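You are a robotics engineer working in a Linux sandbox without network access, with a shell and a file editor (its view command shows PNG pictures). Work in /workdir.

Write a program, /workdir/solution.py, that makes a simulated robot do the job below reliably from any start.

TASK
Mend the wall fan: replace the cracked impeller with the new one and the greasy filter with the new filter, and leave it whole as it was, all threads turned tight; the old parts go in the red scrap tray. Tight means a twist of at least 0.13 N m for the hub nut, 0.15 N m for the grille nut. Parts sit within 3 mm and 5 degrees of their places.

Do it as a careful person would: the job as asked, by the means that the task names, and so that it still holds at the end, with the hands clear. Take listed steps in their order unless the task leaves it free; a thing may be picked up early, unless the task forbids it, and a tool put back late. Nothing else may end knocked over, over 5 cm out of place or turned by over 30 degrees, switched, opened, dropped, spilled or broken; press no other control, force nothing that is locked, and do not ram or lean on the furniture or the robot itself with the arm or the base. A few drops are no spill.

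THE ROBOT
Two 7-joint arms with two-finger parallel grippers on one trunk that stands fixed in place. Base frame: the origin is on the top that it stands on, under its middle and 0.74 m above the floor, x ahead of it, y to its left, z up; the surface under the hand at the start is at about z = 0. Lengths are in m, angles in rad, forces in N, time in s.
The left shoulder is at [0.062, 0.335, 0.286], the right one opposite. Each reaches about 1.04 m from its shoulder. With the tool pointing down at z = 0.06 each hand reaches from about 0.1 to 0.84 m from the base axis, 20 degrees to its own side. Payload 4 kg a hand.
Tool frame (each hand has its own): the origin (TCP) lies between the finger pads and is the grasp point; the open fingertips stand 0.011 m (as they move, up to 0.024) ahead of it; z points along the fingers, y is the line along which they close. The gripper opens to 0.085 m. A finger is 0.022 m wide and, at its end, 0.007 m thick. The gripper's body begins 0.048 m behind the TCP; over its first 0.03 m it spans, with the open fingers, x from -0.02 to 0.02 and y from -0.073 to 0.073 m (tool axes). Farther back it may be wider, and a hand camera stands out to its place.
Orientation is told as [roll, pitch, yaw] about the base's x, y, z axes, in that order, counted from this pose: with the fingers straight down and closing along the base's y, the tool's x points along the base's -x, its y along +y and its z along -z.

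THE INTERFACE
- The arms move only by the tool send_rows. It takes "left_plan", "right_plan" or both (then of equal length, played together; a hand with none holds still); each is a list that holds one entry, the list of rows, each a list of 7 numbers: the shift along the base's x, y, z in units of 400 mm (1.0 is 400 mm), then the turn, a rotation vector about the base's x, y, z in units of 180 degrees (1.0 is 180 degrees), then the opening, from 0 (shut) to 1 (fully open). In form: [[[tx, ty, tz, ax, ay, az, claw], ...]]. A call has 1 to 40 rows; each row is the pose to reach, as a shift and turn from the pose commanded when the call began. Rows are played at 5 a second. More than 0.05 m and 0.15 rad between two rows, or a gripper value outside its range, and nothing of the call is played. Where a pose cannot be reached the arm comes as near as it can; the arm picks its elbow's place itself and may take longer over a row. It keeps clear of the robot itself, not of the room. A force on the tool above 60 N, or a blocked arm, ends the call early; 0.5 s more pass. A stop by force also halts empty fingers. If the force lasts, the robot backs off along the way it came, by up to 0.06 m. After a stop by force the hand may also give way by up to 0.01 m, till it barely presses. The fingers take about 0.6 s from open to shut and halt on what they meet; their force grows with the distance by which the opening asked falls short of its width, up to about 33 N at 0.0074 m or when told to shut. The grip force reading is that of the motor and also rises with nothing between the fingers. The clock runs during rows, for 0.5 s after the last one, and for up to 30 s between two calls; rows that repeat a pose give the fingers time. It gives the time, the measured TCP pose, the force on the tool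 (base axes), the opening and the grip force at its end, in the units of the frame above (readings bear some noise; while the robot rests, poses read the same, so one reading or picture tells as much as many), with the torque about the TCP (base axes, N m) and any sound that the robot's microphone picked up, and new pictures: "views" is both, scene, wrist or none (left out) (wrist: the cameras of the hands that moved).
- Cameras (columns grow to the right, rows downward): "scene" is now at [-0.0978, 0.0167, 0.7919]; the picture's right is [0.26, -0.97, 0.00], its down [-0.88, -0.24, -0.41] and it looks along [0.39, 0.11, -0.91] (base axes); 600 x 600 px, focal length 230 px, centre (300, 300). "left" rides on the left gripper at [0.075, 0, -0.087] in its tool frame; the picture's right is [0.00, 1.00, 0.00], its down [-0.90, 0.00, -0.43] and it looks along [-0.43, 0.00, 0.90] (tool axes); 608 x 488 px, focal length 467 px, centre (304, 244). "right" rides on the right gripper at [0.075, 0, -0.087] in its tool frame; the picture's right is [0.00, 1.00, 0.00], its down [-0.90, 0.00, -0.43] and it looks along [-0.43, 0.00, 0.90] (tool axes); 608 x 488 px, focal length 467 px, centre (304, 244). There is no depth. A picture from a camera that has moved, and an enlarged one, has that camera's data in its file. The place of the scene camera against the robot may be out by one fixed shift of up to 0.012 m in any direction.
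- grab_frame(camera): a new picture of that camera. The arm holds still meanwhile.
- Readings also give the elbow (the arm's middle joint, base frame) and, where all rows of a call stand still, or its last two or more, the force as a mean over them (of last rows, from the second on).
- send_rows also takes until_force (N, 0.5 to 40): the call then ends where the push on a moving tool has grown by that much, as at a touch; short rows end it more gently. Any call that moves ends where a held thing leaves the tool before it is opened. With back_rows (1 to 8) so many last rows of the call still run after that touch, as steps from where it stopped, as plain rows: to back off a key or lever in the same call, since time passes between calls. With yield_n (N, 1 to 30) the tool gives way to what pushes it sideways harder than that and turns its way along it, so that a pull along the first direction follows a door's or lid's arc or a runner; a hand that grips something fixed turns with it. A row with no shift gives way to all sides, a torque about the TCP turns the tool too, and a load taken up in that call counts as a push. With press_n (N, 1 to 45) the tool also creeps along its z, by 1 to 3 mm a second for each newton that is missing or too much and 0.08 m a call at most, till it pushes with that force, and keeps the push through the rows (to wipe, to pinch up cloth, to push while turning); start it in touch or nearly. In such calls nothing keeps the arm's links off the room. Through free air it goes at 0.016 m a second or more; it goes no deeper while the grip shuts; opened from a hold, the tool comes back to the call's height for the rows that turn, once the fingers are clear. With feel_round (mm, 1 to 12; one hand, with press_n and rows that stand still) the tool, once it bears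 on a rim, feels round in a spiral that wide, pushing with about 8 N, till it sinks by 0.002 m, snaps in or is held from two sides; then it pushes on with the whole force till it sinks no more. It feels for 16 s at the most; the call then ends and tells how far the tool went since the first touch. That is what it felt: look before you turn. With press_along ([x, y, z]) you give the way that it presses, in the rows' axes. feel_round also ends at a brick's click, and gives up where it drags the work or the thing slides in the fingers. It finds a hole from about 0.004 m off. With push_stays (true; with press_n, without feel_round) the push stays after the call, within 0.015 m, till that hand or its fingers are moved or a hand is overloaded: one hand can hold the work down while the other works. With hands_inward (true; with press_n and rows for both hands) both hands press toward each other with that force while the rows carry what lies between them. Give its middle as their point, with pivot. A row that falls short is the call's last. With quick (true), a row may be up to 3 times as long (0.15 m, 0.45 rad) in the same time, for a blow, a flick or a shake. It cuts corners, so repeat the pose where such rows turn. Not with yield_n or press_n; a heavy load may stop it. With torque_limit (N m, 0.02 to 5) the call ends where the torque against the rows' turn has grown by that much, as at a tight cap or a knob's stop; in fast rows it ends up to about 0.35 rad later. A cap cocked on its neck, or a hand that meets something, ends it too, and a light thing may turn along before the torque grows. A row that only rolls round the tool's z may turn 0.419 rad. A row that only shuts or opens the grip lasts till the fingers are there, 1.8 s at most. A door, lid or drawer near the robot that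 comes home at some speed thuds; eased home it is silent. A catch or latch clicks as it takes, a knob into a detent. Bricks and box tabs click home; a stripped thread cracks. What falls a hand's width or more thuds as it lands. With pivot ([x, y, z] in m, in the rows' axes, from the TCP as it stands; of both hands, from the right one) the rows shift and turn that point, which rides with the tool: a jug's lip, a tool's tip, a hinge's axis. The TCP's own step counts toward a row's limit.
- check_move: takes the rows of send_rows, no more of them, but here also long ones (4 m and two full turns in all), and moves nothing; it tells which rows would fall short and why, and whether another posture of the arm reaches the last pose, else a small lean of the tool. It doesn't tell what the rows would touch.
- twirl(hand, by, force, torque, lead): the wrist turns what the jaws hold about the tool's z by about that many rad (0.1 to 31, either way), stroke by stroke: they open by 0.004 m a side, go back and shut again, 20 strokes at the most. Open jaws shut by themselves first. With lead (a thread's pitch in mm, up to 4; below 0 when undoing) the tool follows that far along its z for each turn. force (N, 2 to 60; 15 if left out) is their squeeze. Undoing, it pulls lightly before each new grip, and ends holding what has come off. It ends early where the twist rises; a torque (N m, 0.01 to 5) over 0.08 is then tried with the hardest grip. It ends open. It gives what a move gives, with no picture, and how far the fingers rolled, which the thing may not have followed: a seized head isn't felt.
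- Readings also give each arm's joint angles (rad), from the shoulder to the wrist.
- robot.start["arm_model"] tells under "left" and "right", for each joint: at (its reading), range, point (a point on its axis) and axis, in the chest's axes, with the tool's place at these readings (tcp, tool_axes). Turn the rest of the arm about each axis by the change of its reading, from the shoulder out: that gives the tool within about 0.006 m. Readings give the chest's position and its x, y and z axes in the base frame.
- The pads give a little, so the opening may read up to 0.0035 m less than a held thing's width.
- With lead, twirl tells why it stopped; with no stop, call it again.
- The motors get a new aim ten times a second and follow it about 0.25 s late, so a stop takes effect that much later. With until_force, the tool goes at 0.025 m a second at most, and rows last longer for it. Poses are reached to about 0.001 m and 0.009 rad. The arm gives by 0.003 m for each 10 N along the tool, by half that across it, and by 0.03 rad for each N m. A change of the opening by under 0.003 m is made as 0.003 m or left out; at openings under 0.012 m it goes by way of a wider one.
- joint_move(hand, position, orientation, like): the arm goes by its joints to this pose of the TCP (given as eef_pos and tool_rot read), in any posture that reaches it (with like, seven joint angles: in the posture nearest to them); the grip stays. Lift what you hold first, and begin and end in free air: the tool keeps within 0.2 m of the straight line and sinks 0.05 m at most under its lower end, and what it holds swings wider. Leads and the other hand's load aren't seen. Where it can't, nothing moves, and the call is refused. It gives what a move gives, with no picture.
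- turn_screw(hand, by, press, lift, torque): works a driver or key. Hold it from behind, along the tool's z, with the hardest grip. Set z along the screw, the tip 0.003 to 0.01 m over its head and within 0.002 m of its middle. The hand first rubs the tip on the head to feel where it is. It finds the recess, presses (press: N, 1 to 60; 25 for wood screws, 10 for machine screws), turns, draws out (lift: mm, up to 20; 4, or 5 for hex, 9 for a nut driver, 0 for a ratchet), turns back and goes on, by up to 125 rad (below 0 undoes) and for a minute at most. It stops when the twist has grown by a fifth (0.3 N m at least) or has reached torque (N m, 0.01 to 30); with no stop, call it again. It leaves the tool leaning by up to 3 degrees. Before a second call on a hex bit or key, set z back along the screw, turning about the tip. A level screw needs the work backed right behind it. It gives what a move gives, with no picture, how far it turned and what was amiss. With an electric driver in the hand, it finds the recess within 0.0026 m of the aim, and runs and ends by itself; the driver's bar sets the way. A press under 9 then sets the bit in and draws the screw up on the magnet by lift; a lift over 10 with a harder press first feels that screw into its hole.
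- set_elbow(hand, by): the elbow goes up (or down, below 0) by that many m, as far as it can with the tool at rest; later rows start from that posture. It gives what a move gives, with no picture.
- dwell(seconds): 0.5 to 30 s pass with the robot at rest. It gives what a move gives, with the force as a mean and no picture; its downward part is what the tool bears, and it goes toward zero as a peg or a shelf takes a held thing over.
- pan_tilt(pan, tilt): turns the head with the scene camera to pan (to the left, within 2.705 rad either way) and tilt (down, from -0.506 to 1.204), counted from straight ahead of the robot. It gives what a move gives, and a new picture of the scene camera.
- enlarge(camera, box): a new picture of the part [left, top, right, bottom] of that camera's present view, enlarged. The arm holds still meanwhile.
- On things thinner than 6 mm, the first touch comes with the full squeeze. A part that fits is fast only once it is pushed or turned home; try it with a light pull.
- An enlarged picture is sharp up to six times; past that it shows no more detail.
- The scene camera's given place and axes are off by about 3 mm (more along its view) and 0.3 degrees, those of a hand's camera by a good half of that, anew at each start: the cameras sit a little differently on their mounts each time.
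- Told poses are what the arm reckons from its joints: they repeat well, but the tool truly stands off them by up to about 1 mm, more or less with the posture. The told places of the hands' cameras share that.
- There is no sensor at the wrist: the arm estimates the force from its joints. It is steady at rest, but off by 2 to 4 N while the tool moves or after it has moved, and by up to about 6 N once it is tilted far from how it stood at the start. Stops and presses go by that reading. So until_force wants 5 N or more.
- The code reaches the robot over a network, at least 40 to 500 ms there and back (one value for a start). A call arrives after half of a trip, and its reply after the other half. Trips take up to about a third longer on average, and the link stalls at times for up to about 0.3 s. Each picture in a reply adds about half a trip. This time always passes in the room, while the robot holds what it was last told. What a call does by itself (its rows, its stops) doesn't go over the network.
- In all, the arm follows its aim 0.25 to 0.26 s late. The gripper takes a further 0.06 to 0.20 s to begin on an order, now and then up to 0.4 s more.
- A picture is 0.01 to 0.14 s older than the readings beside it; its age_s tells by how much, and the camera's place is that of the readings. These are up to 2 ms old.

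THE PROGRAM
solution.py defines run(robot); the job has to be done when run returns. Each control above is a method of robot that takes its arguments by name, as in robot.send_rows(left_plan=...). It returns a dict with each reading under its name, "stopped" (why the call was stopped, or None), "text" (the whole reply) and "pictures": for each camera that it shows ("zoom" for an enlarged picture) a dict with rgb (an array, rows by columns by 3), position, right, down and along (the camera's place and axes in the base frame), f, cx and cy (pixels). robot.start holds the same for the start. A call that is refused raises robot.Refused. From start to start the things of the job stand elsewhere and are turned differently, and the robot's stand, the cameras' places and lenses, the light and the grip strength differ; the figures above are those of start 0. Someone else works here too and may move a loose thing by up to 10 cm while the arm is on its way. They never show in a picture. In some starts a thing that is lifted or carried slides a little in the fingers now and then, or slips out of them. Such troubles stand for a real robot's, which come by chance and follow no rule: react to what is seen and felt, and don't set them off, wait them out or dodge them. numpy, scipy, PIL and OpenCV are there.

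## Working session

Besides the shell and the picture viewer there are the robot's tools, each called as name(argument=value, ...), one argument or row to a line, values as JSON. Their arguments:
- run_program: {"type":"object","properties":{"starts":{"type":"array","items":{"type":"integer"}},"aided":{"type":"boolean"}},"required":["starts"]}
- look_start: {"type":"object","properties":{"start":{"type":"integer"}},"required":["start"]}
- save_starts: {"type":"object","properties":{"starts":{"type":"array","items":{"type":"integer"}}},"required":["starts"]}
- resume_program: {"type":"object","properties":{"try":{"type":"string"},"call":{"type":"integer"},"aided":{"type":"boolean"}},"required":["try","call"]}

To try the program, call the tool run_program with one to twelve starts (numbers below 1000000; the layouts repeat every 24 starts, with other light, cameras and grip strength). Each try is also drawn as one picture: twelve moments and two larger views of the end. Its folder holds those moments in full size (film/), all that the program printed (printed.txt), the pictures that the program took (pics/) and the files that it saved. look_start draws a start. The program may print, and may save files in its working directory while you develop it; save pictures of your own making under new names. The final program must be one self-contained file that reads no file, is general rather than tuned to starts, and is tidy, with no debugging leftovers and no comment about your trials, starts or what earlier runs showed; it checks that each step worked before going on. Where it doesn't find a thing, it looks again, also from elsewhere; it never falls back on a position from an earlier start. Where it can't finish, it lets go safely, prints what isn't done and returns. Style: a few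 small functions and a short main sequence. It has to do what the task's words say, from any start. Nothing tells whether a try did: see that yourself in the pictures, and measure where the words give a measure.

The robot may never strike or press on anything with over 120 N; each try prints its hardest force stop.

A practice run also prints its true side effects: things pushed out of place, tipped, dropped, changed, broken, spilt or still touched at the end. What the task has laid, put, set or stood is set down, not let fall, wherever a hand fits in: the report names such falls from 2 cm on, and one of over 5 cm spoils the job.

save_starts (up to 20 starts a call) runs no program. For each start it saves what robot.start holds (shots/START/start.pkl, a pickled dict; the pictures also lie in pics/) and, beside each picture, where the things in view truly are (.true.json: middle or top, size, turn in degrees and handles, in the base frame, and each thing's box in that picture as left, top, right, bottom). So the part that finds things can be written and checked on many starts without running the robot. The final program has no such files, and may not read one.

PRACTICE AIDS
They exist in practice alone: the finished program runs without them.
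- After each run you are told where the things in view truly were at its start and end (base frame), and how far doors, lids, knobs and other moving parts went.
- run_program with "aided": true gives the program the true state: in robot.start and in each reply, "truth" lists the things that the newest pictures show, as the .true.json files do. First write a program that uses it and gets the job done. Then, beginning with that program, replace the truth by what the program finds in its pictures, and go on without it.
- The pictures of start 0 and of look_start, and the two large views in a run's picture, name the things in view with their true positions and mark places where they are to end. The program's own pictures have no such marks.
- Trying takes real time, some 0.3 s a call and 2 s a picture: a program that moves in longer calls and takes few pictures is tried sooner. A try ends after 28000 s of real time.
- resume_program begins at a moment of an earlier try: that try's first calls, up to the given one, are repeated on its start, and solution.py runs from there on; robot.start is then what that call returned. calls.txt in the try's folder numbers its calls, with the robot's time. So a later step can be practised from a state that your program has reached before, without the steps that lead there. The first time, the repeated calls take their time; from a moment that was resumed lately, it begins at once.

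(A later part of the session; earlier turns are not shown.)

```bash
cd /workdir; cat src/d_arm.py src/e_bench.py
```

```text
# ---------------------------------------------------------------- the arms

TCP, WRIST = [(0, 0, 0.02)], [(0, 0, 0.3295)]   # over the pinch
UPPER_ARM = 1.34                                # in lengths of the forearm
FOLDED, STRETCHED = 0.253, 0.725                # limits for the distance from shoulder to wrist
TURN_LOW, TURN_HIGH = -5.4, -0.9                # how far the hand's yaw, counted from the arm's heading, goes with ease


def mirrored(rows):
    return np.array([(sx * x, sy * y, z) for x, y, z in rows for sx in (-1, 1) for sy in (-1, 1)])


def hand_shape(opening):
    """Own points on the outside of a hand: fingers, body and camera."""
    y = opening / 2
    gripper = [(.011, y + .008, -.0045), (.015, y + .02, .026), (.02, .073, .068), (.02, .035, .068), (.04, .04, .11), (.05, .05, .2)]
    return np.vstack([mirrored(gripper), mirrored([(.022, .025, .085)]) - (0.08, 0, 0)])


def finger_shapes(opening):
    """Sets of own points whose hulls cover the fingers as the hand's camera sees them."""
    y = opening / 2
    pad = [(x, y + dy, z) for x in (-.013, .013) for dy in (-.002, .010) for z in (-.006, .045)]
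    link = [(x, dy, z) for x in (-.017, .017)
            for dy, z in ((y + .004, .018), (y + .02, .022), (y - .002, .06), (.075, .055), (.075, .07))]
    return [np.array(shape) * (1, side, 1) for shape in (pad, link) for side in (-1, 1)]


class Arm:
    def __init__(self, robot, side):
        self.robot, self.side = robot, side
        self.shoulder = np.array(robot.start['arm_model'][side]['point'][1]) + robot.start['chest position']
        self.read(robot.start)
        self.opening = self.width

    def read(self, reply):
        roll, pitch, yaw = reply[self.side + '_tool_rot']
        pose = np.r_[reply[self.side + '_eef_pos'], yaw, pitch, roll]
        pose[:3] = placed(np.negative(TCP), pose)[0]
        self.joints = reply[self.side + '_joint angles']
        about = self.heading(pose) - PI + self.joints[6] * (1 if self.side == 'right' else -1)
        pose[3] = about + wrap(yaw - about)
        self.pose, self.width, self.elbow = pose, reply[self.side + '_width'], np.array(reply[self.side + '_elbow'])
        return reply['stopped']

    def heading(self, pose):
        return np.arctan2(pose[..., 1] - self.shoulder[1], pose[..., 0] - self.shoulder[0])

    def polar(self, pose):
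        """A hand's pose as [radius, heading, z, yaw from the heading, pitch, roll] about the shoulder."""
        return np.r_[apart(pose, self.shoulder), self.heading(pose), pose[2], pose[3] - self.heading(pose), pose[4:]]

    def cartesian(self, polar):
        pose = np.array(polar, float)
        pose[..., 3] += pose[..., 1]
        pose[..., :2] = self.shoulder[:2] + turned(pose[..., :2] * (1, 0), pose[..., 1])
        return pose

    def wrist(self, poses):
        """The wrist's place from the shoulder at each of these poses."""
        return placed(WRIST, poses)[..., 0, :] - self.shoulder

    def reaches(self, poses):
        span = np.linalg.norm(self.wrist(poses), axis=-1)
        off_body = apart(placed([(0, 0, 0.1), (-0.08, 0, 0.085)], poses), self.shoulder) > (0.14, 0.1)
        off_pole = (poses[..., 1] > 0.03) | (self.heading(poses) > -1.8)
        return (span > FOLDED - 1e-6) & (span < STRETCHED) & off_body.all(-1) & off_pole

    def play(self, poses, openings=None, **stops):
        """Go through these poses; tell whether one of the stops asked for ended the move."""
        openings = np.broadcast_to(self.opening if openings is None else openings, len(poses))
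        for k in range(0, len(poses), 40):
            rows = [[*(placed(TCP, pose) - placed(TCP, self.pose))[0] / 0.4,
                     *(attitude(pose) * attitude(self.pose).inv()).as_rotvec() / PI, min(opening / 0.085, 1)]
                    for pose, opening in zip(poses[k:k + 40], openings[k:k + 40])]
            stopped = self.read(self.robot.send_rows(**{self.side + '_plan': [np.array(rows).tolist()]}, **stops))
            self.opening, last = openings[k:k + 40][-1], poses[k:k + 40][-1]
            if self.opening == 0 and (self.width < 0.006 or 'left the tool' in str(stopped)):
                raise Trouble('there is nothing between the fingers')
            if stopped and not stops:
                raise Trouble(stopped)
            if stopped:
                return True
            if gap(self.pose, last) > 0.012 or abs(wrap(self.pose[3:] - last[3:])).max() > 0.1:
                raise Trouble('the arm fell short of a pose')
        return False

    def follow(self, corners, step=0.04, opening=None, **stops):
        """Go along straight lines through these poses, by no more than `step` a row."""
        corners = np.vstack([self.pose, corners])
        moves = np.diff(corners, axis=0)
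        rows = np.maximum(np.linalg.norm(moves[:, :3], axis=1) / step, np.linalg.norm(moves[:, 3:], axis=1) / 0.13)
        rows = np.r_[0, np.cumsum(rows + 1e-6)]
        at = np.linspace(0, rows[-1], int(np.ceil(rows[-1])) + 1)[1:]
        return self.play(np.array([np.interp(at, rows, column) for column in corners.T]).T, opening, **stops)

    def straighten(self):
        """Bring the elbow back into the arm's upright plane, from which it strays as the hand turns or swings.

        The steps are so small that the hand hardly leaves its place.
        """
        pose, joints = self.pose, np.array(self.joints)
        if abs(joints[2]) < 0.35:
            return
        (x, y, z), bend = self.wrist(pose), joints[3]
        heading, tilt = np.arctan2(y, x), np.arctan2(np.hypot(x, y), z) - np.arctan2(np.sin(bend), UPPER_ARM + np.cos(bend))
        upright = np.array([-heading, tilt, 0, bend, 0, PI - tilt - bend, heading - PI - pose[3]])
        with suppress(self.robot.Refused):
            for like in np.linspace(joints, upright, int(abs(joints[2]) * np.sqrt(2 + 14 * abs(joints[1]))) + 2)[1:]:
                self.read(self.robot.joint_move(hand=self.side, position=placed(TCP, pose)[0].tolist(),
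                                                orientation=wrap(pose[:2:-1]).tolist(), like=like.tolist()))

    def grip(self, opening):
        self.play([self.pose], opening)

    def lower(self, goal, beyond=0.0):
        """Go straight down to the goal and so far beyond it, until something is met; give the height over the goal."""
        self.follow([goal + UP * (self.pose[2] - goal[2])])
        heights = np.arange(self.pose[2] - goal[2], 0.008 if beyond else 0, -0.005)[1:]
        heights = np.r_[heights, np.arange(min(0.008, self.pose[2] - goal[2]), -beyond, -0.002) if beyond else [], -beyond]
        self.play([goal + UP * height for height in heights], until_force=7)
        return self.pose[2] - goal[2]

    def twirl(self, **how):
        """Turn what is between the fingers; give why it ended, and how far the fingers rolled."""
        reply = self.robot.twirl(hand=self.side, **how)
        stopped = self.read(reply) or ''
        self.opening = 0.0 if 'still held' in stopped else self.width
        return stopped, abs(reply['fingers rolled'])

    def raise_high(self):
        """Lift the hand over everything, keeping the arm in the upright plane in which it stands."""
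        heading, start = self.heading(self.pose), self.pose
        corners = []
        for radius, z, tip in ((min(apart(start, self.shoulder), 0.5), 0.42, 0), (0.46, 0.6, 0.5), (0.5, 0.78, 1.15)):
            angles = (Rotation.from_rotvec([*turned([0, -tip], heading), 0]) * attitude(start)).as_euler('ZYX')
            corners.append(np.r_[self.cartesian([radius, heading, z, 0, 0, 0])[:3], start[3] + wrap(angles[0] - start[3]), angles[1:]])
        self.follow(corners)


# ---------------------------------------------------------------- what is where

FLAT = np.array([0.01, 0.01, 0.001, 0.1, 0, 0])         # play in the pose of a thing that lies level,
LOOSE = np.array([0.01, 0.01, 0.004, 0.1, 0.05, 0.05])  # of one that may not,
ASLANT = np.array([0.02, 0.02, 0.02, 0.1, 0.25, 0.25])  # and of one that has fallen
GOOD, FAIR = 0.7, 0.45  # share of an outline that must agree with a picture: to find a thing, and where it is expected


class Bench:
    """The robot, and what it knows of the table and the things on it."""

    def __init__(self, robot):
        self.robot, self.arm, self.other_arm = robot, Arm(robot, 'left'), Arm(robot, 'right')
        self.fan = Thing('fan', (0.085, 0.085), 0, 0.115, CLOSED_FAN, PI, 0.105, 0.018)
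        self.grille = Thing('grille', (0.085, 0.085), 0, 0.036, grille_outline(0.02), PI, 0.026, 0.018, (0, 0.079), fitted=True)
        self.nuts, self.hub_nut = [make_grille_nut(-STUDS), make_grille_nut(STUDS)], make_hub_nut()
        self.old_filter = make_filter('greasy filter', -BLUE, True)
        self.new_filter = make_filter('new filter', 0.4 * LIGHT, False)
        self.old_impeller = make_impeller('cracked impeller', OLIVE, True)
        self.new_impeller = make_impeller('new impeller', BLUE, False)
        self.tray = Thing('scrap tray', (0.14, 0.08), 0, 0.025, edges(box(0.14, 0.08), 0.5 * RED, 0.025, 0.012))
        self.leaflet = make_leaflet()
        self.things = [self.fan, self.grille, *self.nuts, self.hub_nut, self.old_filter, self.new_filter,
                       self.old_impeller, self.new_impeller, self.tray, self.leaflet]
        self.fixtures = [Thing('arm', (0, 0), 0.055, 9, pose=level(arm.shoulder)) for arm in (self.arm, self.other_arm)]
        self.fixtures += [Thing('pole', (0.11, 0), 0.036, 9, pose=level((-0.085, 0))),
                          Thing('foot of the pole', (0, 0), 0.053, 0.1, pose=level((0, 0)))]
        self.table = self.bare = self.home = self.held = self.hold = None
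        self.mount, self.troubled = np.zeros(6), False

    def seat_of(self, part):
        return level(self.fan.pose[:2] + turned([part.seat[0], 0], self.fan.pose[3]), part.seat[1], self.fan.pose[3])

    def set_pose(self, thing, pose):
        thing.pose = pose
        if thing is self.fan:
            for part in self.things:
                if part.fitted:
                    part.pose = self.seat_of(part)

    def set_fitted(self, part, fitted):
        part.fitted = fitted
        self.fan.outline, self.fan.period = (CLOSED_FAN, PI) if self.grille.fitted else (OPEN_FAN, PI / 2)

    def in_hand(self):
        """Where the held part is now."""
        return carried(self.hold[0], self.hold[1], self.arm.pose)

    def obstacles(self, *skip):
        return [thing for thing in self.things + self.fixtures
                if thing.pose is not None and not thing.fitted and thing is not self.held and thing not in skip]

    def support(self, pose):
        """What lies under a part at this pose, other than the table."""
        return [thing for thing in (self.fan, self.tray) if thing.pose is not None and thing.holds(pose)]

    def relief(self, points):
        """How high the tray stands under these points, or the fan's studs, handle, grille, rim, ledge, blades and hub."""
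        x, y = np.moveaxis(abs(self.fan.own(points)), -1, 0)
        square, radius, closed = np.maximum(x, y), np.hypot(x, y), self.grille.fitted
        zones = [square > 0.086, np.hypot(x - STUDS, y) < 0.006, closed & (x < 0.028) & (y < 0.011), closed,
                 square > 0.063, radius > 0.055, radius > 0.021]
        tray = np.select([self.tray.holds(points, 0.01), self.tray.distance(points) < 0.002], [0.004, self.tray.height])
        return np.select(zones, [tray, 0.109, 0.115, 0.099, 0.079, 0.072, 0.038], 0.052)

    def rise_needed(self, poses, points, margin, *skip):
        """How far each pose must rise for the points that ride with it to clear all things by the margin."""
        points = placed(points, poses)
        top = np.max([thing.top_at(points, margin) for thing in self.obstacles(*skip)], axis=0)
        return (top + margin - points[..., 2]).max(-1)

    def look(self):
        """A view from the working hand, without its fingers."""
        view = View(self.robot.grab_frame(camera=self.arm.side)['pictures'][self.arm.side], self.mount)
        for shape in finger_shapes(self.arm.width):
            view.hide(placed(shape, self.arm.pose))
        return view

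    def overview(self, picture):
        """A view from the head, without the robot itself."""
        view, cube = View(picture), mirrored([(1, 1, -1), (1, 1, 1)])
        for arm in (self.arm, self.other_arm):
            view.hide(np.vstack([arm.shoulder * (1, 1, 0.15) + 0.042 * cube, arm.shoulder + 0.05 * cube]))
            view.hide(np.vstack([arm.shoulder + 0.045 * cube, arm.elbow + 0.045 * cube]))
        return view

    def could_lie(self, thing, pose):
        """Whether there is something to bear the thing at this pose, and no other thing is there."""
        if thing is self.fan and thing.pose is not None and apart(pose, thing.pose) < 0.03:
            return True
        if thing.pitch and any(nut is not thing and nut.fitted and gap(nut.pose, pose) < 0.03 for nut in self.nuts):
            return False
        if thing.pitch and (pose[2] > 0.03 or self.fan.holds(pose)):
            under = self.relief(placed(0.5 * thing.footprint(), pose))
            return ((abs(under - pose[2]) < 0.013) & (under > 0.05)).any()
        if pose[2] > 0.012:
            points = placed(thing.footprint(), pose)
            return any(other.distance(points).min() < 0.01 and pose[2] - 0.03 < other.pose[2] + other.height < 0.15
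                       for other in self.obstacles(thing, *self.nuts, self.hub_nut))
        core, on_table = placed(0.75 * thing.footprint(), pose), self.table is None or self.table.holds(pose)
        others = [other for other in self.obstacles(thing, self.tray) if not (other.seat and thing is self.tray)]
        return on_table and all(other.distance(core).min() > 0 for other in others)

    def best_fit(self, view, thing, near, radius, play=FLAT + UP * 0.002, slack=0.003):
        """The thing's likeliest pose within the radius of that one, and the share of its outline that agrees."""
        guesses = [pose for pose in search(view, thing.outline, near, radius, thing.period) if self.could_lie(thing, pose)]
        fits = [fit(view, thing.outline, pose, play * (1, 1, 1, *[thing.period > 0] * 3), thing.height / 25 + slack)
                for pose in guesses[:12 if radius > 0.3 else 4 if radius > 0.03 else 1]]
        pose, share = max(fits, key=lambda one: one[1], default=(None, 0))
        expected = pose is not None and thing.pose is not None and gap(pose, thing.pose) < 0.01
        return (pose, share) if share > (FAIR if expected else GOOD) else (None, 0)

    def spot(self, view, thing, near, radius, play=FLAT):
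        return self.best_fit(view, thing, near, radius, play)[0]

    def whereabouts(self, thing, near, radius):
        """Poses about which to search for a loose thing, each with a radius: on the table and on the fan."""
        tries = [(level(near, 0.004 * (self.tray in self.support(near) and thing is not self.tray), near[3]), radius)]
        if thing.seat and self.fan.pose is not None and apart(self.fan.pose, near) < radius + 0.1:
            tops = (0.099,) if self.grille.fitted else (0.099, 0.079, 0.052, thing.seat[1])
            tries += [(level(self.fan.pose, z, near[3]), 0.085) for z in tops]
        return tries

    def see(self, view, thing, near, radius):
        """Note where the thing lies if this view shows it."""
        if thing.fitted:
            self.see(view, self.fan, level(near, 0, self.fan.pose[3]), radius + abs(thing.seat[0]))
            poses = [self.spot(view, thing, thing.pose, 0.006)]
        elif self.troubled and thing.seat:
            poses = [self.spot_fallen(view, thing, near, radius)]
        else:
            poses = (self.best_fit(view, thing, *where)[0] for where in self.whereabouts(thing, near, radius))
        pose = next((pose for pose in poses if pose is not None), None)
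        if pose is not None:
            self.set_pose(thing, pose)
        return pose is not None

    def spot_fallen(self, view, part, near, radius):
        """The pose of a part that may have fallen: on other things, aslant or, if it is a nut, over."""
        tries, was, found = [(0, *where) for where in self.whereabouts(part, near, radius)], part.lie, []
        if part.lies:
            tries += [(lie, level(near, z, near[3]), radius) for lie, z in product(range(3), (0.002, 0.02))]
        else:
            tries += [(0, level(near, z, near[3]), radius, ASLANT, 0.008) for z in np.arange(0.01, 0.12, 0.02)]
            tries += [(0, part.pose, 0.01, LOOSE)] if part.pose[4:].any() else []
        if part.radius and not part.lies:       # an impeller can lodge steeply in the duct
            tries += [(0, np.r_[self.fan.pose[:2], 0.058, yaw, 1, 0], 0.025, ASLANT, 0.006) for yaw in np.arange(12) * PI / 6]
        for lie, *how in tries:
            part.set_lie(lie)
            pose, share = self.best_fit(view, part, *how)
            if pose is not None and all(gap(other.pose, pose) > 0.012 for other in self.obstacles(part) if other.seat):
                found.append((share * len(part.outline) ** 0.5 * (0.95 if pose[4:].any() else 1), pose, lie))
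        _, pose, lie = max(found, key=lambda one: one[0], default=(0, None, 1))
        if pose is None and part.lies:
            pose = self.spot_patch(view, part)      # its true lie is told once it is on the table
        part.set_lie(was if pose is None else lie)
        return pose

    def spot_patch(self, view, nut):
        """The pose of a patch of the nut's colour and size among the fan's slats or blades, or None."""
        grid = placed(np.dstack([*np.mgrid[-85:86, -85:86], np.zeros((171, 171))]) / 1000, self.fan.pose)
        twins = [other for other in self.nuts if other.fitted and other.name == nut.name]
        free = np.all([other.distance(grid) > 0.01 for other in twins], axis=0)
        found = []
        for z in (0.099,) if self.grille.fitted else (0.035, 0.052, 0.075):
            colours, clear = view.sample(view.project(grid + (0, 0, z + 0.009)))
            patch = ndimage.binary_erosion(ndimage.binary_fill_holes(clear & free & nut.tone(colours)), iterations=6)
            fill = ndimage.gaussian_filter(1.0 * patch, 6) * (abs(self.relief(grid) - z) < 0.006)
            found.append((fill.max(), level(grid.reshape(-1, 3)[fill.argmax()], z, self.fan.pose[3])))
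        fill, pose = max(found, key=lambda one: one[0])
        if pose[2] < 0.05:      # in the duct the fingers must shut along the wall, and keep off it
            yaw = np.arctan2(*(pose - self.fan.pose)[1::-1])
            pose = level(self.fan.pose[:2] + turned([min(apart(pose, self.fan.pose), 0.04), 0], yaw), pose[2], yaw)
        return pose if fill > 0.2 else None

    def note_table(self, view):
        """Find the table's edges and its bare wood. Beyond the edges ahead of the robot there may be a wall."""
        things = [thing for thing in self.things if thing.pose is not None and not thing.fitted]
        self.table = find_table(view, np.vstack([placed(thing.footprint(margin=-0.015), thing.pose)[:, :2] for thing in things]))
        for k in range(4):
            yaw = self.table.pose[3] + k * PI / 2
            if np.cos(yaw) > 0.3:
                middle = self.table.pose[:2] + turned([self.table.half[k % 2] + 1, 0], yaw)
                self.fixtures.append(Thing('wall', (1, 3), 0, 9, pose=level(middle, 0, yaw)))
        red, green, blue = np.moveaxis(cv2.GaussianBlur(view.image, (0, 0), 1.5), -1, 0)
        tone = np.dstack([(green - blue) / np.maximum(red - blue, 0.01), red - blue]).astype(np.float32)
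        pixels = view.project(placed(self.table.footprint(margin=-0.1), self.table.pose)).astype(np.float32)
        hue, depth = np.median(cv2.remap(tone, pixels[None], None, cv2.INTER_NEAREST)[0], axis=0)
        view.clear[:] = (abs(tone[..., 0] - hue) < 0.13) & (tone[..., 1] > 0.35 * depth)
        for thing in things:
            view.hide(thing.hull(thing.pose, 0.02), False)
        self.bare = view

    def shift_overview(self, shift):
        """Correct what only the head has seen by what its camera's place is out."""
        walls = [fixture for fixture in self.fixtures if fixture.name == 'wall']
        for thing in (self.leaflet, self.tray, self.new_filter, self.new_impeller, self.table, *walls):
            if thing.pose is not None:
                thing.pose = thing.pose + shift
        self.bare.eye = self.bare.eye + shift[:3]

    def room_at(self, part, poses):
        """How far the part would be from other things at each pose; below 0 where the table has no bare place for it."""
        points = placed(part.footprint(), poses)
        room = np.min([thing.distance(points).min(-1) for thing in self.obstacles(part)], axis=0)
        bare = self.bare.sample(self.bare.project(points * (1, 1, 0)))[1] | ~self.table.holds(points, 0.03)
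        return np.where(bare.all(-1), room, -1)
```

```bash
cd /workdir; cat src/f_plan.py src/g_handle.py
```

```text
# ---------------------------------------------------------------- planning

LEANS = [0] + [sign * lean for lean in np.arange(0.08, 0.6, 0.08) for sign in (-1, 1)]
BULGES = [(out, 0) for out in (0, -.05, .05, -.1, .1, -.17, .17, -.25, .25, -.4)] + [(0, .3), (0, -.3), (0, .6), (-.1, .5)]
PACES = [(0, 1), (0, 0.3), (0.35, 0.65), (0.7, 1)]   # the part of a way on which the hand turns
CRAMPED = [(0.006, 2), (0.015, 0.4), (0.03, 0.4)]    # what it costs to come closer to a thing than these margins
TIPPING = np.linspace(1.05, 1.05 - PI / 2, 7)        # the leans of a hand that gives a nut a quarter turn
HOVER = 0.09
BLADE = 0.028                                        # the width of an impeller's blade


def table_grid(bench, step, yaws):
    """Level poses all over that part of the table which the arm reaches well."""
    xy = bench.arm.shoulder[:2] + step * (np.indices((int(1.4 / step),) * 2).reshape(2, -1).T - int(0.7 / step))
    xy = xy[bench.table.holds(xy, 0.085) & (abs(apart(xy, bench.arm.shoulder) - 0.465) < 0.205) & (xy[:, 0] > 0.08)]
    return np.vstack([np.c_[xy, np.tile([0, yaw, 0, 0], (len(xy), 1))] for yaw in yaws])


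def free_spots(bench, part, near, suits=lambda pose: True):
    """Places to set a part down, the best first: close to `near`, with room round them, away from the table's edge."""
    yaws = [0] if part.radius else bench.table.pose[3] + np.arange(0, 2 * PI, PI / 10 if part.pitch else PI / 2)
    poses = table_grid(bench, 0.02, yaws)
    room = bench.room_at(part, poses)
    elbow_room = np.min([thing.distance(poses) for thing in bench.obstacles(part) if thing.height > 0.09], axis=0)
    cost = apart(poses, near) + 3 * np.maximum(0.06 - room, 0) + 3 * np.maximum(0.13 - elbow_room, 0)
    cost += 2 * np.maximum(apart(poses, bench.arm.shoulder) - 0.58, 0) + 0.15 * ~bench.table.holds(poses, 0.12)
    if part.pitch and bench.grille.fitted:
        cost += sum(apart(poses, spot) < 0.17 for spot in free_spots(bench, bench.grille, near)[:1])
    return list(islice(filter(suits, poses[room > 0.02][np.argsort(cost[room > 0.02])]), 200))


def work_places(bench):
    """Poses for the fan at which the hand can turn all the way round on each of its threads, the nearest first."""
    fan, circle = bench.fan, np.vstack([placed(hand_shape(0.04), YAW * yaw) for yaw in np.arange(8) * PI / 4])
    poses = np.vstack([fan.pose * (1, 1, 0, 1, 0, 0), table_grid(bench, 0.015, fan.pose[3] + np.arange(-6, 7) * PI / 12)])
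    sites = placed([(0, 0, 0.058), (-STUDS, 0, 0.105), (STUDS, 0, 0.105)], poses)
    fine = (apart(sites, bench.arm.shoulder) > (0.26, 0.245, 0.245)).all(1) & (apart(sites, np.zeros(2)) > 0.19).all(1)
    poses, sites = poses[fine], sites[fine]
    room, shift = bench.room_at(fan, poses), apart(poses, fan.pose) + 0.05 * abs(poses[:, 3] - fan.pose[3])
    for k in np.argsort(shift + 2 * np.maximum(0.035 - room, 0) * (shift > 0)):
        hands = np.c_[sites[k], np.zeros((3, 3))]
        if (room[k] > 0.015 or shift[k] == 0) and (bench.rise_needed(hands, circle, 0.015, fan) < 0).all():
            yield poses[k]


def hand_for(bench, part, pose, lean, across):
    """The best hand pose that holds the part at this pose, and its cost. `across` is the hand's yaw on a handle."""
    arm, heading = bench.arm, bench.arm.heading(pose)
    turns = np.linspace(TURN_LOW, TURN_HIGH, 15) if part.radius else np.array([(pose[3] + across - heading) % (2 * PI) - 2 * PI])
    hands = np.array([[*pose[:2], pose[2] + part.pinch_at(lean), heading + turn, lean, 0] for turn in turns])
    # A nut is taken with the edge of the pads, away from what the hand leans away from.
    hands[:, :2] += turned([0.005 * np.sign(lean) + 0.004 * lean if part.pitch else part.offset, 0], hands[:, 3])
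    if pose[4:].any():
        hands = np.array([carried(hand, levelled(pose), pose) for hand in hands])
    shape, skip = hand_shape(part.width + 0.02), (part, *bench.support(pose))
    fine = (turns > TURN_LOW - 0.55) & (turns < TURN_HIGH + 0.55) & arm.reaches(hands) & arm.reaches(hands + UP * HOVER)
    fine &= bench.rise_needed(hands, shape, 0.003, *skip) < 0
    if part.pitch and bench.fan in skip:
        points = placed(np.vstack([hand_shape(part.width + spare) for spare in (0.013, -0.016)]), hands)
        rise = np.maximum(bench.relief(points) + 0.001 - points[..., 2], 0).max(1)
        hands, fine = hands + np.outer(rise, UP), fine & (rise < 0.007)
    cost = 0.1 * abs(turns + PI) + 0.1 * abs(turns - arm.polar(arm.pose)[3]) + 3 * abs(lean) + np.where(fine, 0, np.inf)
    cost += abs(turns - np.clip(turns, TURN_LOW, TURN_HIGH))
    cost += sum(extra * (bench.rise_needed(hands, shape, margin, *skip) > 0) for margin, extra in CRAMPED)
    return hands[cost.argmin()], cost.min()


def best_target(bench, part, targets, lean, across):
    """Of the targets, in their order of merit, the one that suits this grip best: its cost, itself and the hand's pose."""
    best = np.inf, None, None
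    for k, target in enumerate(targets):
        if 0.01 * k < best[0]:
            hand, cost = hand_for(bench, part, target, lean, across)
            best = min(best, (cost + 0.01 * k, target, hand), key=lambda one: one[0])
    return best


def plan_grip(bench, part, targets, leans=LEANS):
    """A hand pose in which to take the part so that it can be set down level at one of the targets, or None.

    A part may be taken askew where it can turn as the fingers shut.
    """
    skews = [0] if part.radius or bench.support(part.pose) and not part.pitch else [0, -0.25, 0.25, -0.5, 0.5]
    grips, plans = [], []
    for lean, across, skew in product(leans, [0] if part.radius else np.arange(0, 2 * PI, PI / 2 if part.pitch else PI), skews):
        hand, cost = hand_for(bench, part, part.pose, lean, across + skew)
        grips.append((cost + 4 * abs(skew), hand, lean, across))
    for cost, hand, lean, across in sorted(grips, key=lambda grip: grip[0]):
        if cost < min([total for total, _ in plans], default=np.inf):
            plans.append((cost + best_target(bench, part, targets, lean, across)[0], hand))
    total, hand = min(plans, key=lambda plan: plan[0], default=(np.inf, None))
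    return hand if total < np.inf else None


def plan_blade_grip(bench, impeller):
    """A hand pose on the tip of a blade of a fallen impeller, or None if no blade stands clear enough for that."""
    arm, shape, grips = bench.arm, hand_shape(BLADE + 0.013), []
    for yaw, side, lean in product(np.arange(7) * impeller.period, (-1, 1), LEANS):
        left, right = placed(np.c_[turned([(0.046, 0.0127), (0.046, -0.0155)], yaw), (0.007, 0.007)], impeller.pose)
        turn = (np.arctan2(*(left - right)[1::-1]) - side * PI / 2 - arm.heading(left)) % (2 * PI) - 2 * PI
        hand = np.r_[(left + right) / 2, arm.heading(left) + turn, lean, 0]
        hand[:3] = placed([(0.006 * side, 0, -0.007)], hand)[0]
        points = placed(shape, hand)
        room = (points[:, 2] - bench.relief(points)).min()
        if TURN_LOW < turn < TURN_HIGH and room > 0.002 and arm.reaches(np.array([hand, hand + UP * HOVER])).all():
            if bench.rise_needed(hand, shape, 0.003, impeller, bench.fan, bench.tray) < 0:
                grips.append((3 * abs(lean) + 0.1 * abs(turn + PI) + 0.3 * (side < 0) - 50 * hand[2], hand))
    return min(grips, key=lambda grip: grip[0], default=(0, None))[1]


def tipping(nut, hand):
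    """The poses of a hand that gives a nut on the table a quarter turn."""
    return np.array([[*hand[:2], nut.pinch_at(lean), hand[3], lean, 0] for lean in TIPPING])


def plan_tip(bench, nut, pose):
    """The hand pose from which to tip a fallen nut at this pose, or None. It leans across the arm, clear of the elbow."""
    arm, heading = bench.arm, bench.arm.heading(pose)
    shape = np.vstack([hand_shape(0.05), mirrored(product([0.07], [0, 0.07], [0.27, 0.33, 0.39]))])     # with the wrist
    for turn in (-1.7, -4.6, -2.0, -4.3, -1.4, -4.9, -2.3, -4.0, -1.1) if nut.radius else [(pose[3] - heading) % (2 * PI) - 2 * PI]:
        hands = tipping(nut, level(pose, 0, heading + turn))
        if 0.7 < abs(turn + PI) < 2.2 and pose[2] < 0.008 and arm.reaches(np.vstack([hands, hands + UP * HOVER])).all():
            if (bench.rise_needed(hands, shape, 0.012, nut) < 0).all():
                return hands[0]
    return None


def route(bench, goal, points):
    """A way to a hand pose, round the shoulder, as short and as low as the things on the table allow."""
    arm, share = bench.arm, np.linspace(0, 1, 61)
    start, end = arm.polar(arm.pose), arm.polar(goal)
    swell = np.minimum(1, max(4, 3 * abs(end[1] - start[1])) * np.minimum(share, 1 - share))
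    for margin in (0.025, 0.012, 0.002):
        ways = []
        for bulge, pace in product(BULGES, PACES):
            way = start + (end - start) * share[:, None]
            way[:, :2] += np.outer(swell, bulge)
            way[:, 0] = np.maximum(way[:, 0], min(start[0], end[0], 0.185))
            way[:, 3] = np.interp(share, pace, (start[3], end[3]))
            way = arm.cartesian(way)
            way[:, 2] = np.minimum(start[2], end[2])
            wrist = arm.wrist(way)
            folded = np.sqrt(np.maximum(FOLDED ** 2 - (wrist[:, :2] ** 2).sum(1), 0)) - wrist[:, 2]
            z = way[:, 2] + np.max([bench.rise_needed(way, points, margin), folded, 0 * share], axis=0)
            z = np.where(apart(way[:, None], way[None]) < 0.03, z, 0).max(1)
            way[:, 2] = np.minimum(np.maximum.accumulate(z), np.maximum.accumulate(z[::-1])[::-1])
            way[:, 2] = np.maximum(way[:, 2], np.interp(share, [0, 0.15, 0.85, 1], [start[2], 0, 0, end[2]]))
            if way[:, 2].max() < max(0.36, start[2] + 0.001) and arm.reaches(way[1:-1]).all():
                cost = gap(way[1:], way[:-1]).sum() + way[:, 2].max() + 0.01 * (pace != (0, 1)) + 0.3 * np.abs(bulge).sum()
                ways.append((cost, way))
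        if ways:
            return min(ways, key=lambda one: one[0])[1]
    raise Trouble('there is no clear way for the hand')


# ---------------------------------------------------------------- moving, looking and handling

def travel(bench, goal, opening=None):
    """Take the hand, and what it holds, to the goal or as low over it as is clear."""
    arm = bench.arm
    points = hand_shape(max(arm.width, opening or 0))
    if bench.held:
        load = placed(bench.held.footprint(), bench.in_hand())
        points = np.vstack([points, attitude(arm.pose).inv().apply(load - arm.pose[:3])])
    way = route(bench, goal, points)
    if way[0, 2] > arm.pose[2] + 0.004:
        arm.follow([arm.pose + UP * (way[0, 2] - arm.pose[2])], 0.03)
    swing, turn = np.ptp(arm.heading(way)), np.ptp(way[:, 3] - arm.heading(way))
    for leg in np.array_split(way[1:], 1 + int(max(swing / 1.1, turn / 2.2))):
        arm.follow(leg, 0.03 if bench.held else 0.04, opening)
        arm.straighten()


def hover(bench, place, z, turn=-PI):
    """Bring the empty hand to where its camera looks down on a place."""
    arm = bench.arm
    polar = np.r_[np.clip(apart(place, arm.shoulder), 0.22, 0.6), arm.heading(place), z, turn, 0, 0]
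    for _ in range(8):
        goal = arm.cartesian(polar)
        goal[:2] -= turned([0.02, 0], goal[3])
        if bench.rise_needed(goal, hand_shape(0.07), 0.025) < 0.33 - z:
            break
        polar[0] += 0.04 * np.sign(0.3 - polar[0])
    travel(bench, goal, 0.07)


def stand_aside(bench):
    """Swing the working arm out of the head's view."""
    goal = bench.arm.cartesian([0.33, 2.1, 0.33, -PI, 0, 0])
    if bench.table is None:
        bench.arm.follow([bench.arm.pose + UP * max(0.33 - bench.arm.pose[2], 0)])
    travel(bench, goal)


def lookouts(bench, near):
    """Ever wider views, each with the place and the radius to search: from here, from higher up, then from all over."""
    yield bench.look(), near, 0.12
    places = [bench.arm.cartesian([*polar, 0, 0, 0, 0]) for polar in product((0.3, 0.55), np.arange(-2.4, 1.7, 0.5))]
    places = [place for place in sorted(places, key=lambda place: apart(place, near)) if bench.table.holds(place)]
    for place, turn in [(near, -2.0), (near, -4.6)] + [(place, -PI) for place in places]:
        try:
            hover(bench, place, 0.26, turn)
        except Trouble:
            continue
        yield bench.look(), level(place, 0, near[3]), 0.25


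def find(bench, thing):
    for view, near, radius in lookouts(bench, thing.pose):
        if bench.see(view, thing, near, radius):
            return
    raise Trouble(f'the {thing.name} is nowhere to be seen')


def approach(bench, part, plan, width=None):
    """Bring the open fingers round a part, following it if it is moved. `plan` gives the hand's pose on it, or None."""
    def grip():
        hand = plan()
        if hand is None:
            raise Trouble(f'there is no way to grip the {part.name}')
        return hand
    arm = bench.arm
    for _ in range(6):
        above, opening = grip() + UP * HOVER, (width or part.width) + (0.013 if part.radius or part.pitch else 0.024)
        travel(bench, above, opening + 0.02)
        find(bench, part)
        hand = grip()
        if apart(hand, arm.pose) > 0.04 or abs(hand - arm.pose)[3:].max() > 0.35 or arm.pose[2] > above[2] + 0.1:
            continue
        arm.follow([hand + UP * (arm.pose[2] - hand[2])], opening=opening)
        if arm.lower(hand) < 0.003:
            pose = part.pose if part.lie else bench.spot(bench.look(), part, part.pose, 0.005)
            if pose is not None and apart(pose, part.pose) < (0.0035 if bench.mount.any() else 0.006):
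                bench.set_pose(part, pose)
                return
        arm.follow([arm.pose + UP * (above[2] - arm.pose[2])])
    raise Trouble(f'the fingers did not get round the {part.name}')


def take_hold(bench, part):
    """Shut the fingers on the part between them and note how it lies in them."""
    arm = bench.arm
    arm.grip(0)
    if abs(arm.width - part.width + 0.001) > 0.004 and not part.lie:
        raise Trouble(f'the fingers did not shut on the {part.name}')
    hand = carried(arm.pose, part.pose, levelled(part.pose))
    yaw = part.pose[3] + (wrap(hand[3] - part.pose[3], PI / 2) if part.period and not part.radius else 0)
    bench.held, bench.hold = part, (level(hand, hand[2] - part.pinch_at(hand[4]), yaw), hand)
    if part.seat:
        bench.set_fitted(part, False)
    measure_hold(bench, bench.look())


def measure_hold(bench, view):
    """See how the held part lies in the fingers."""
    part, guess = bench.held, bench.in_hand()
    play = LOOSE * (1, 1, 1, *[part.period > 0] * 3)
    starts = [guess] + search(view, part.outline, guess, 0.012, part.period if part.radius else 0)[:1]
    pose, share = max((fit(view, part.outline, start, play) for start in starts), key=lambda one: one[1])
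    if part.pitch and abs(pose[2] - guess[2]) < 0.0017:
        pose, share = fit(view, part.outline, pose + UP * (guess - pose), play * (1 - 0.9 * UP))
    if share > FAIR and not part.lie:
        bench.hold = pose, bench.arm.pose


def pick(bench, part, targets, leans=LEANS):
    """Take a part in such a way that it can go to one of the poses that `targets` gives."""
    def plan():
        return plan_grip(bench, part, targets(), leans)
    if plan() is None:
        find(bench, part)
    approach(bench, part, plan)
    take_hold(bench, part)
    lift(bench)


def pick_by_blade(bench, impeller):
    """Take a fallen impeller by a blade, if one stands clear; it is then carried as it hangs. Tell whether it was taken."""
    arm, impeller.lie, impeller.offset = bench.arm, 0, 0.0
    if impeller.fitted or plan_blade_grip(bench, impeller) is None:
        return False
    impeller.lie = 1
    approach(bench, impeller, lambda: plan_blade_grip(bench, impeller), BLADE)
    arm.grip(0)
    lowest = placed(impeller.footprint(), impeller.pose)[:, 2].min() - 0.006
    bench.held, bench.hold = impeller, (level(impeller.pose, lowest, impeller.pose[3]), arm.pose)
    impeller.offset = turned((arm.pose - impeller.pose)[:2], -arm.pose[3])[0]
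    lift(bench)
    if impeller.pose[2] - lowest > 0.022:
        raise Trouble(f'the {impeller.name} hangs too steeply to be laid in the tray')
    return True


def lift(bench):
    """Draw the held part straight up, clear of what it stood on or in."""
    foot = bench.in_hand()[2]
    clear = 0.135 if bench.held.seat and bench.fan.holds(bench.arm.pose) else foot + 0.012
    if bench.arm.follow([bench.arm.pose + UP * max(clear - foot, 0.012)], 0.005, until_force=20 if bench.held is bench.fan else 10):
        raise Trouble(f'the {bench.held.name} is stuck')


def hand_at(bench, target, yaw=None):
    """The hand's pose when the held part stands at the target; with a round part the hand takes the yaw given."""
    now = bench.in_hand()
    target = level(target, target[2], target[3] if yaw is None else now[3] + yaw - bench.arm.pose[3])
    hand = carried(bench.arm.pose, now, target)
    hand[3] = bench.arm.heading(hand) + (hand[3] - bench.arm.heading(hand)) % (2 * PI) - 2 * PI
    return hand


def plan_place(bench, targets):
    """The target to which the held part can go as it is held, and the hand's yaw there if that is free."""
    part, lean = bench.held, hand_at(bench, bench.in_hand())[4]
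    _, target, hand = best_target(bench, part, targets, lean, bench.arm.pose[3] - bench.in_hand()[3])
    if target is None:
        raise Trouble(f'there is no place for the {part.name}')
    return target, hand[3] if part.radius else None


def release(bench):
    """Let go of the held part where it stands, and draw the hand up."""
    arm, part = bench.arm, bench.held
    bench.set_pose(part, bench.in_hand() * (1, 1, 1, 1, 0, 0))
    bench.held = None
    arm.grip(arm.width + 0.014)
    arm.follow([arm.pose + UP * HOVER], 0.02)


def set_down(bench, targets):
    """Stand the held part at one of these poses, and see where it has come to rest."""
    arm, part = bench.arm, bench.held
    target, yaw = plan_place(bench, targets)
    travel(bench, hand_at(bench, target, yaw) + UP * 0.015)
    measure_hold(bench, bench.look())
    if arm.lower(hand_at(bench, target, yaw), 0.008) > (0.013 if part.lie else 0.007):
        arm.follow([arm.pose + UP * 0.015])
        raise Trouble(f'something is in the way of the {part.name}')
    release(bench)
    find(bench, part)


def tip_over(bench, nut):
    """Give a fallen nut a quarter turn where it lies."""
    arm = bench.arm
    approach(bench, nut, lambda: plan_tip(bench, nut, nut.pose) if nut.lie else None)
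    take_hold(bench, nut)
    hands = tipping(nut, arm.pose)
    arm.follow(hands + UP * 0.015, 0.01)
    nut.set_lie(nut.lie - 1)
    bench.hold = level(hands[-1], 0, hands[-1, 3]), hands[-1]
    arm.lower(hands[-1], 0.003)
    release(bench)
    hover(bench, nut.pose, 0.11)
    find(bench, nut)


def set_upright(bench, nut):
    """If a nut has fallen over, tip it back, at a place where there is room for that."""
    def suits(spot):
        errors = [level(turned([0.008, 0], k * PI / 2), 0, 0.06 * (-1) ** k) for k in range(4)]
        return all(plan_tip(bench, nut, spot + error) is not None for error in errors)

    def spots():
        return free_spots(bench, nut, nut.pose, suits)
    for _ in range(6):
        if not nut.lie:
            return
        if plan_tip(bench, nut, nut.pose) is not None:
            tip_over(bench, nut)
        else:
            pick(bench, nut, spots)
            set_down(bench, spots())
    raise Trouble(f'the {nut.name} does not stand up')


def let_go(bench):
    """After a trouble: set down what the hand still holds, and bring the hand up."""
    arm, part = bench.arm, bench.held
    if part and arm.width > part.width / 2:
        try:
            lift(bench)
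            return set_down(bench, free_spots(bench, part, arm.pose))
        except Trouble:
            if bench.held and arm.width > part.width / 2:
                arm.lower(arm.pose - UP * bench.in_hand()[2], 0.008)
                return release(bench)
    lost = bench.held
    if lost:
        bench.set_pose(lost, level(bench.in_hand(), 0, bench.in_hand()[3]))
        bench.held = None
    arm.grip(max(arm.opening, arm.width + 0.012))
    arm.follow([arm.pose + UP * max(0.17 - arm.pose[2], 0.02)])
    arm.straighten()
    if lost:
        hover(bench, lost.pose, 0.2, arm.polar(arm.pose)[3])
        find(bench, lost)
```

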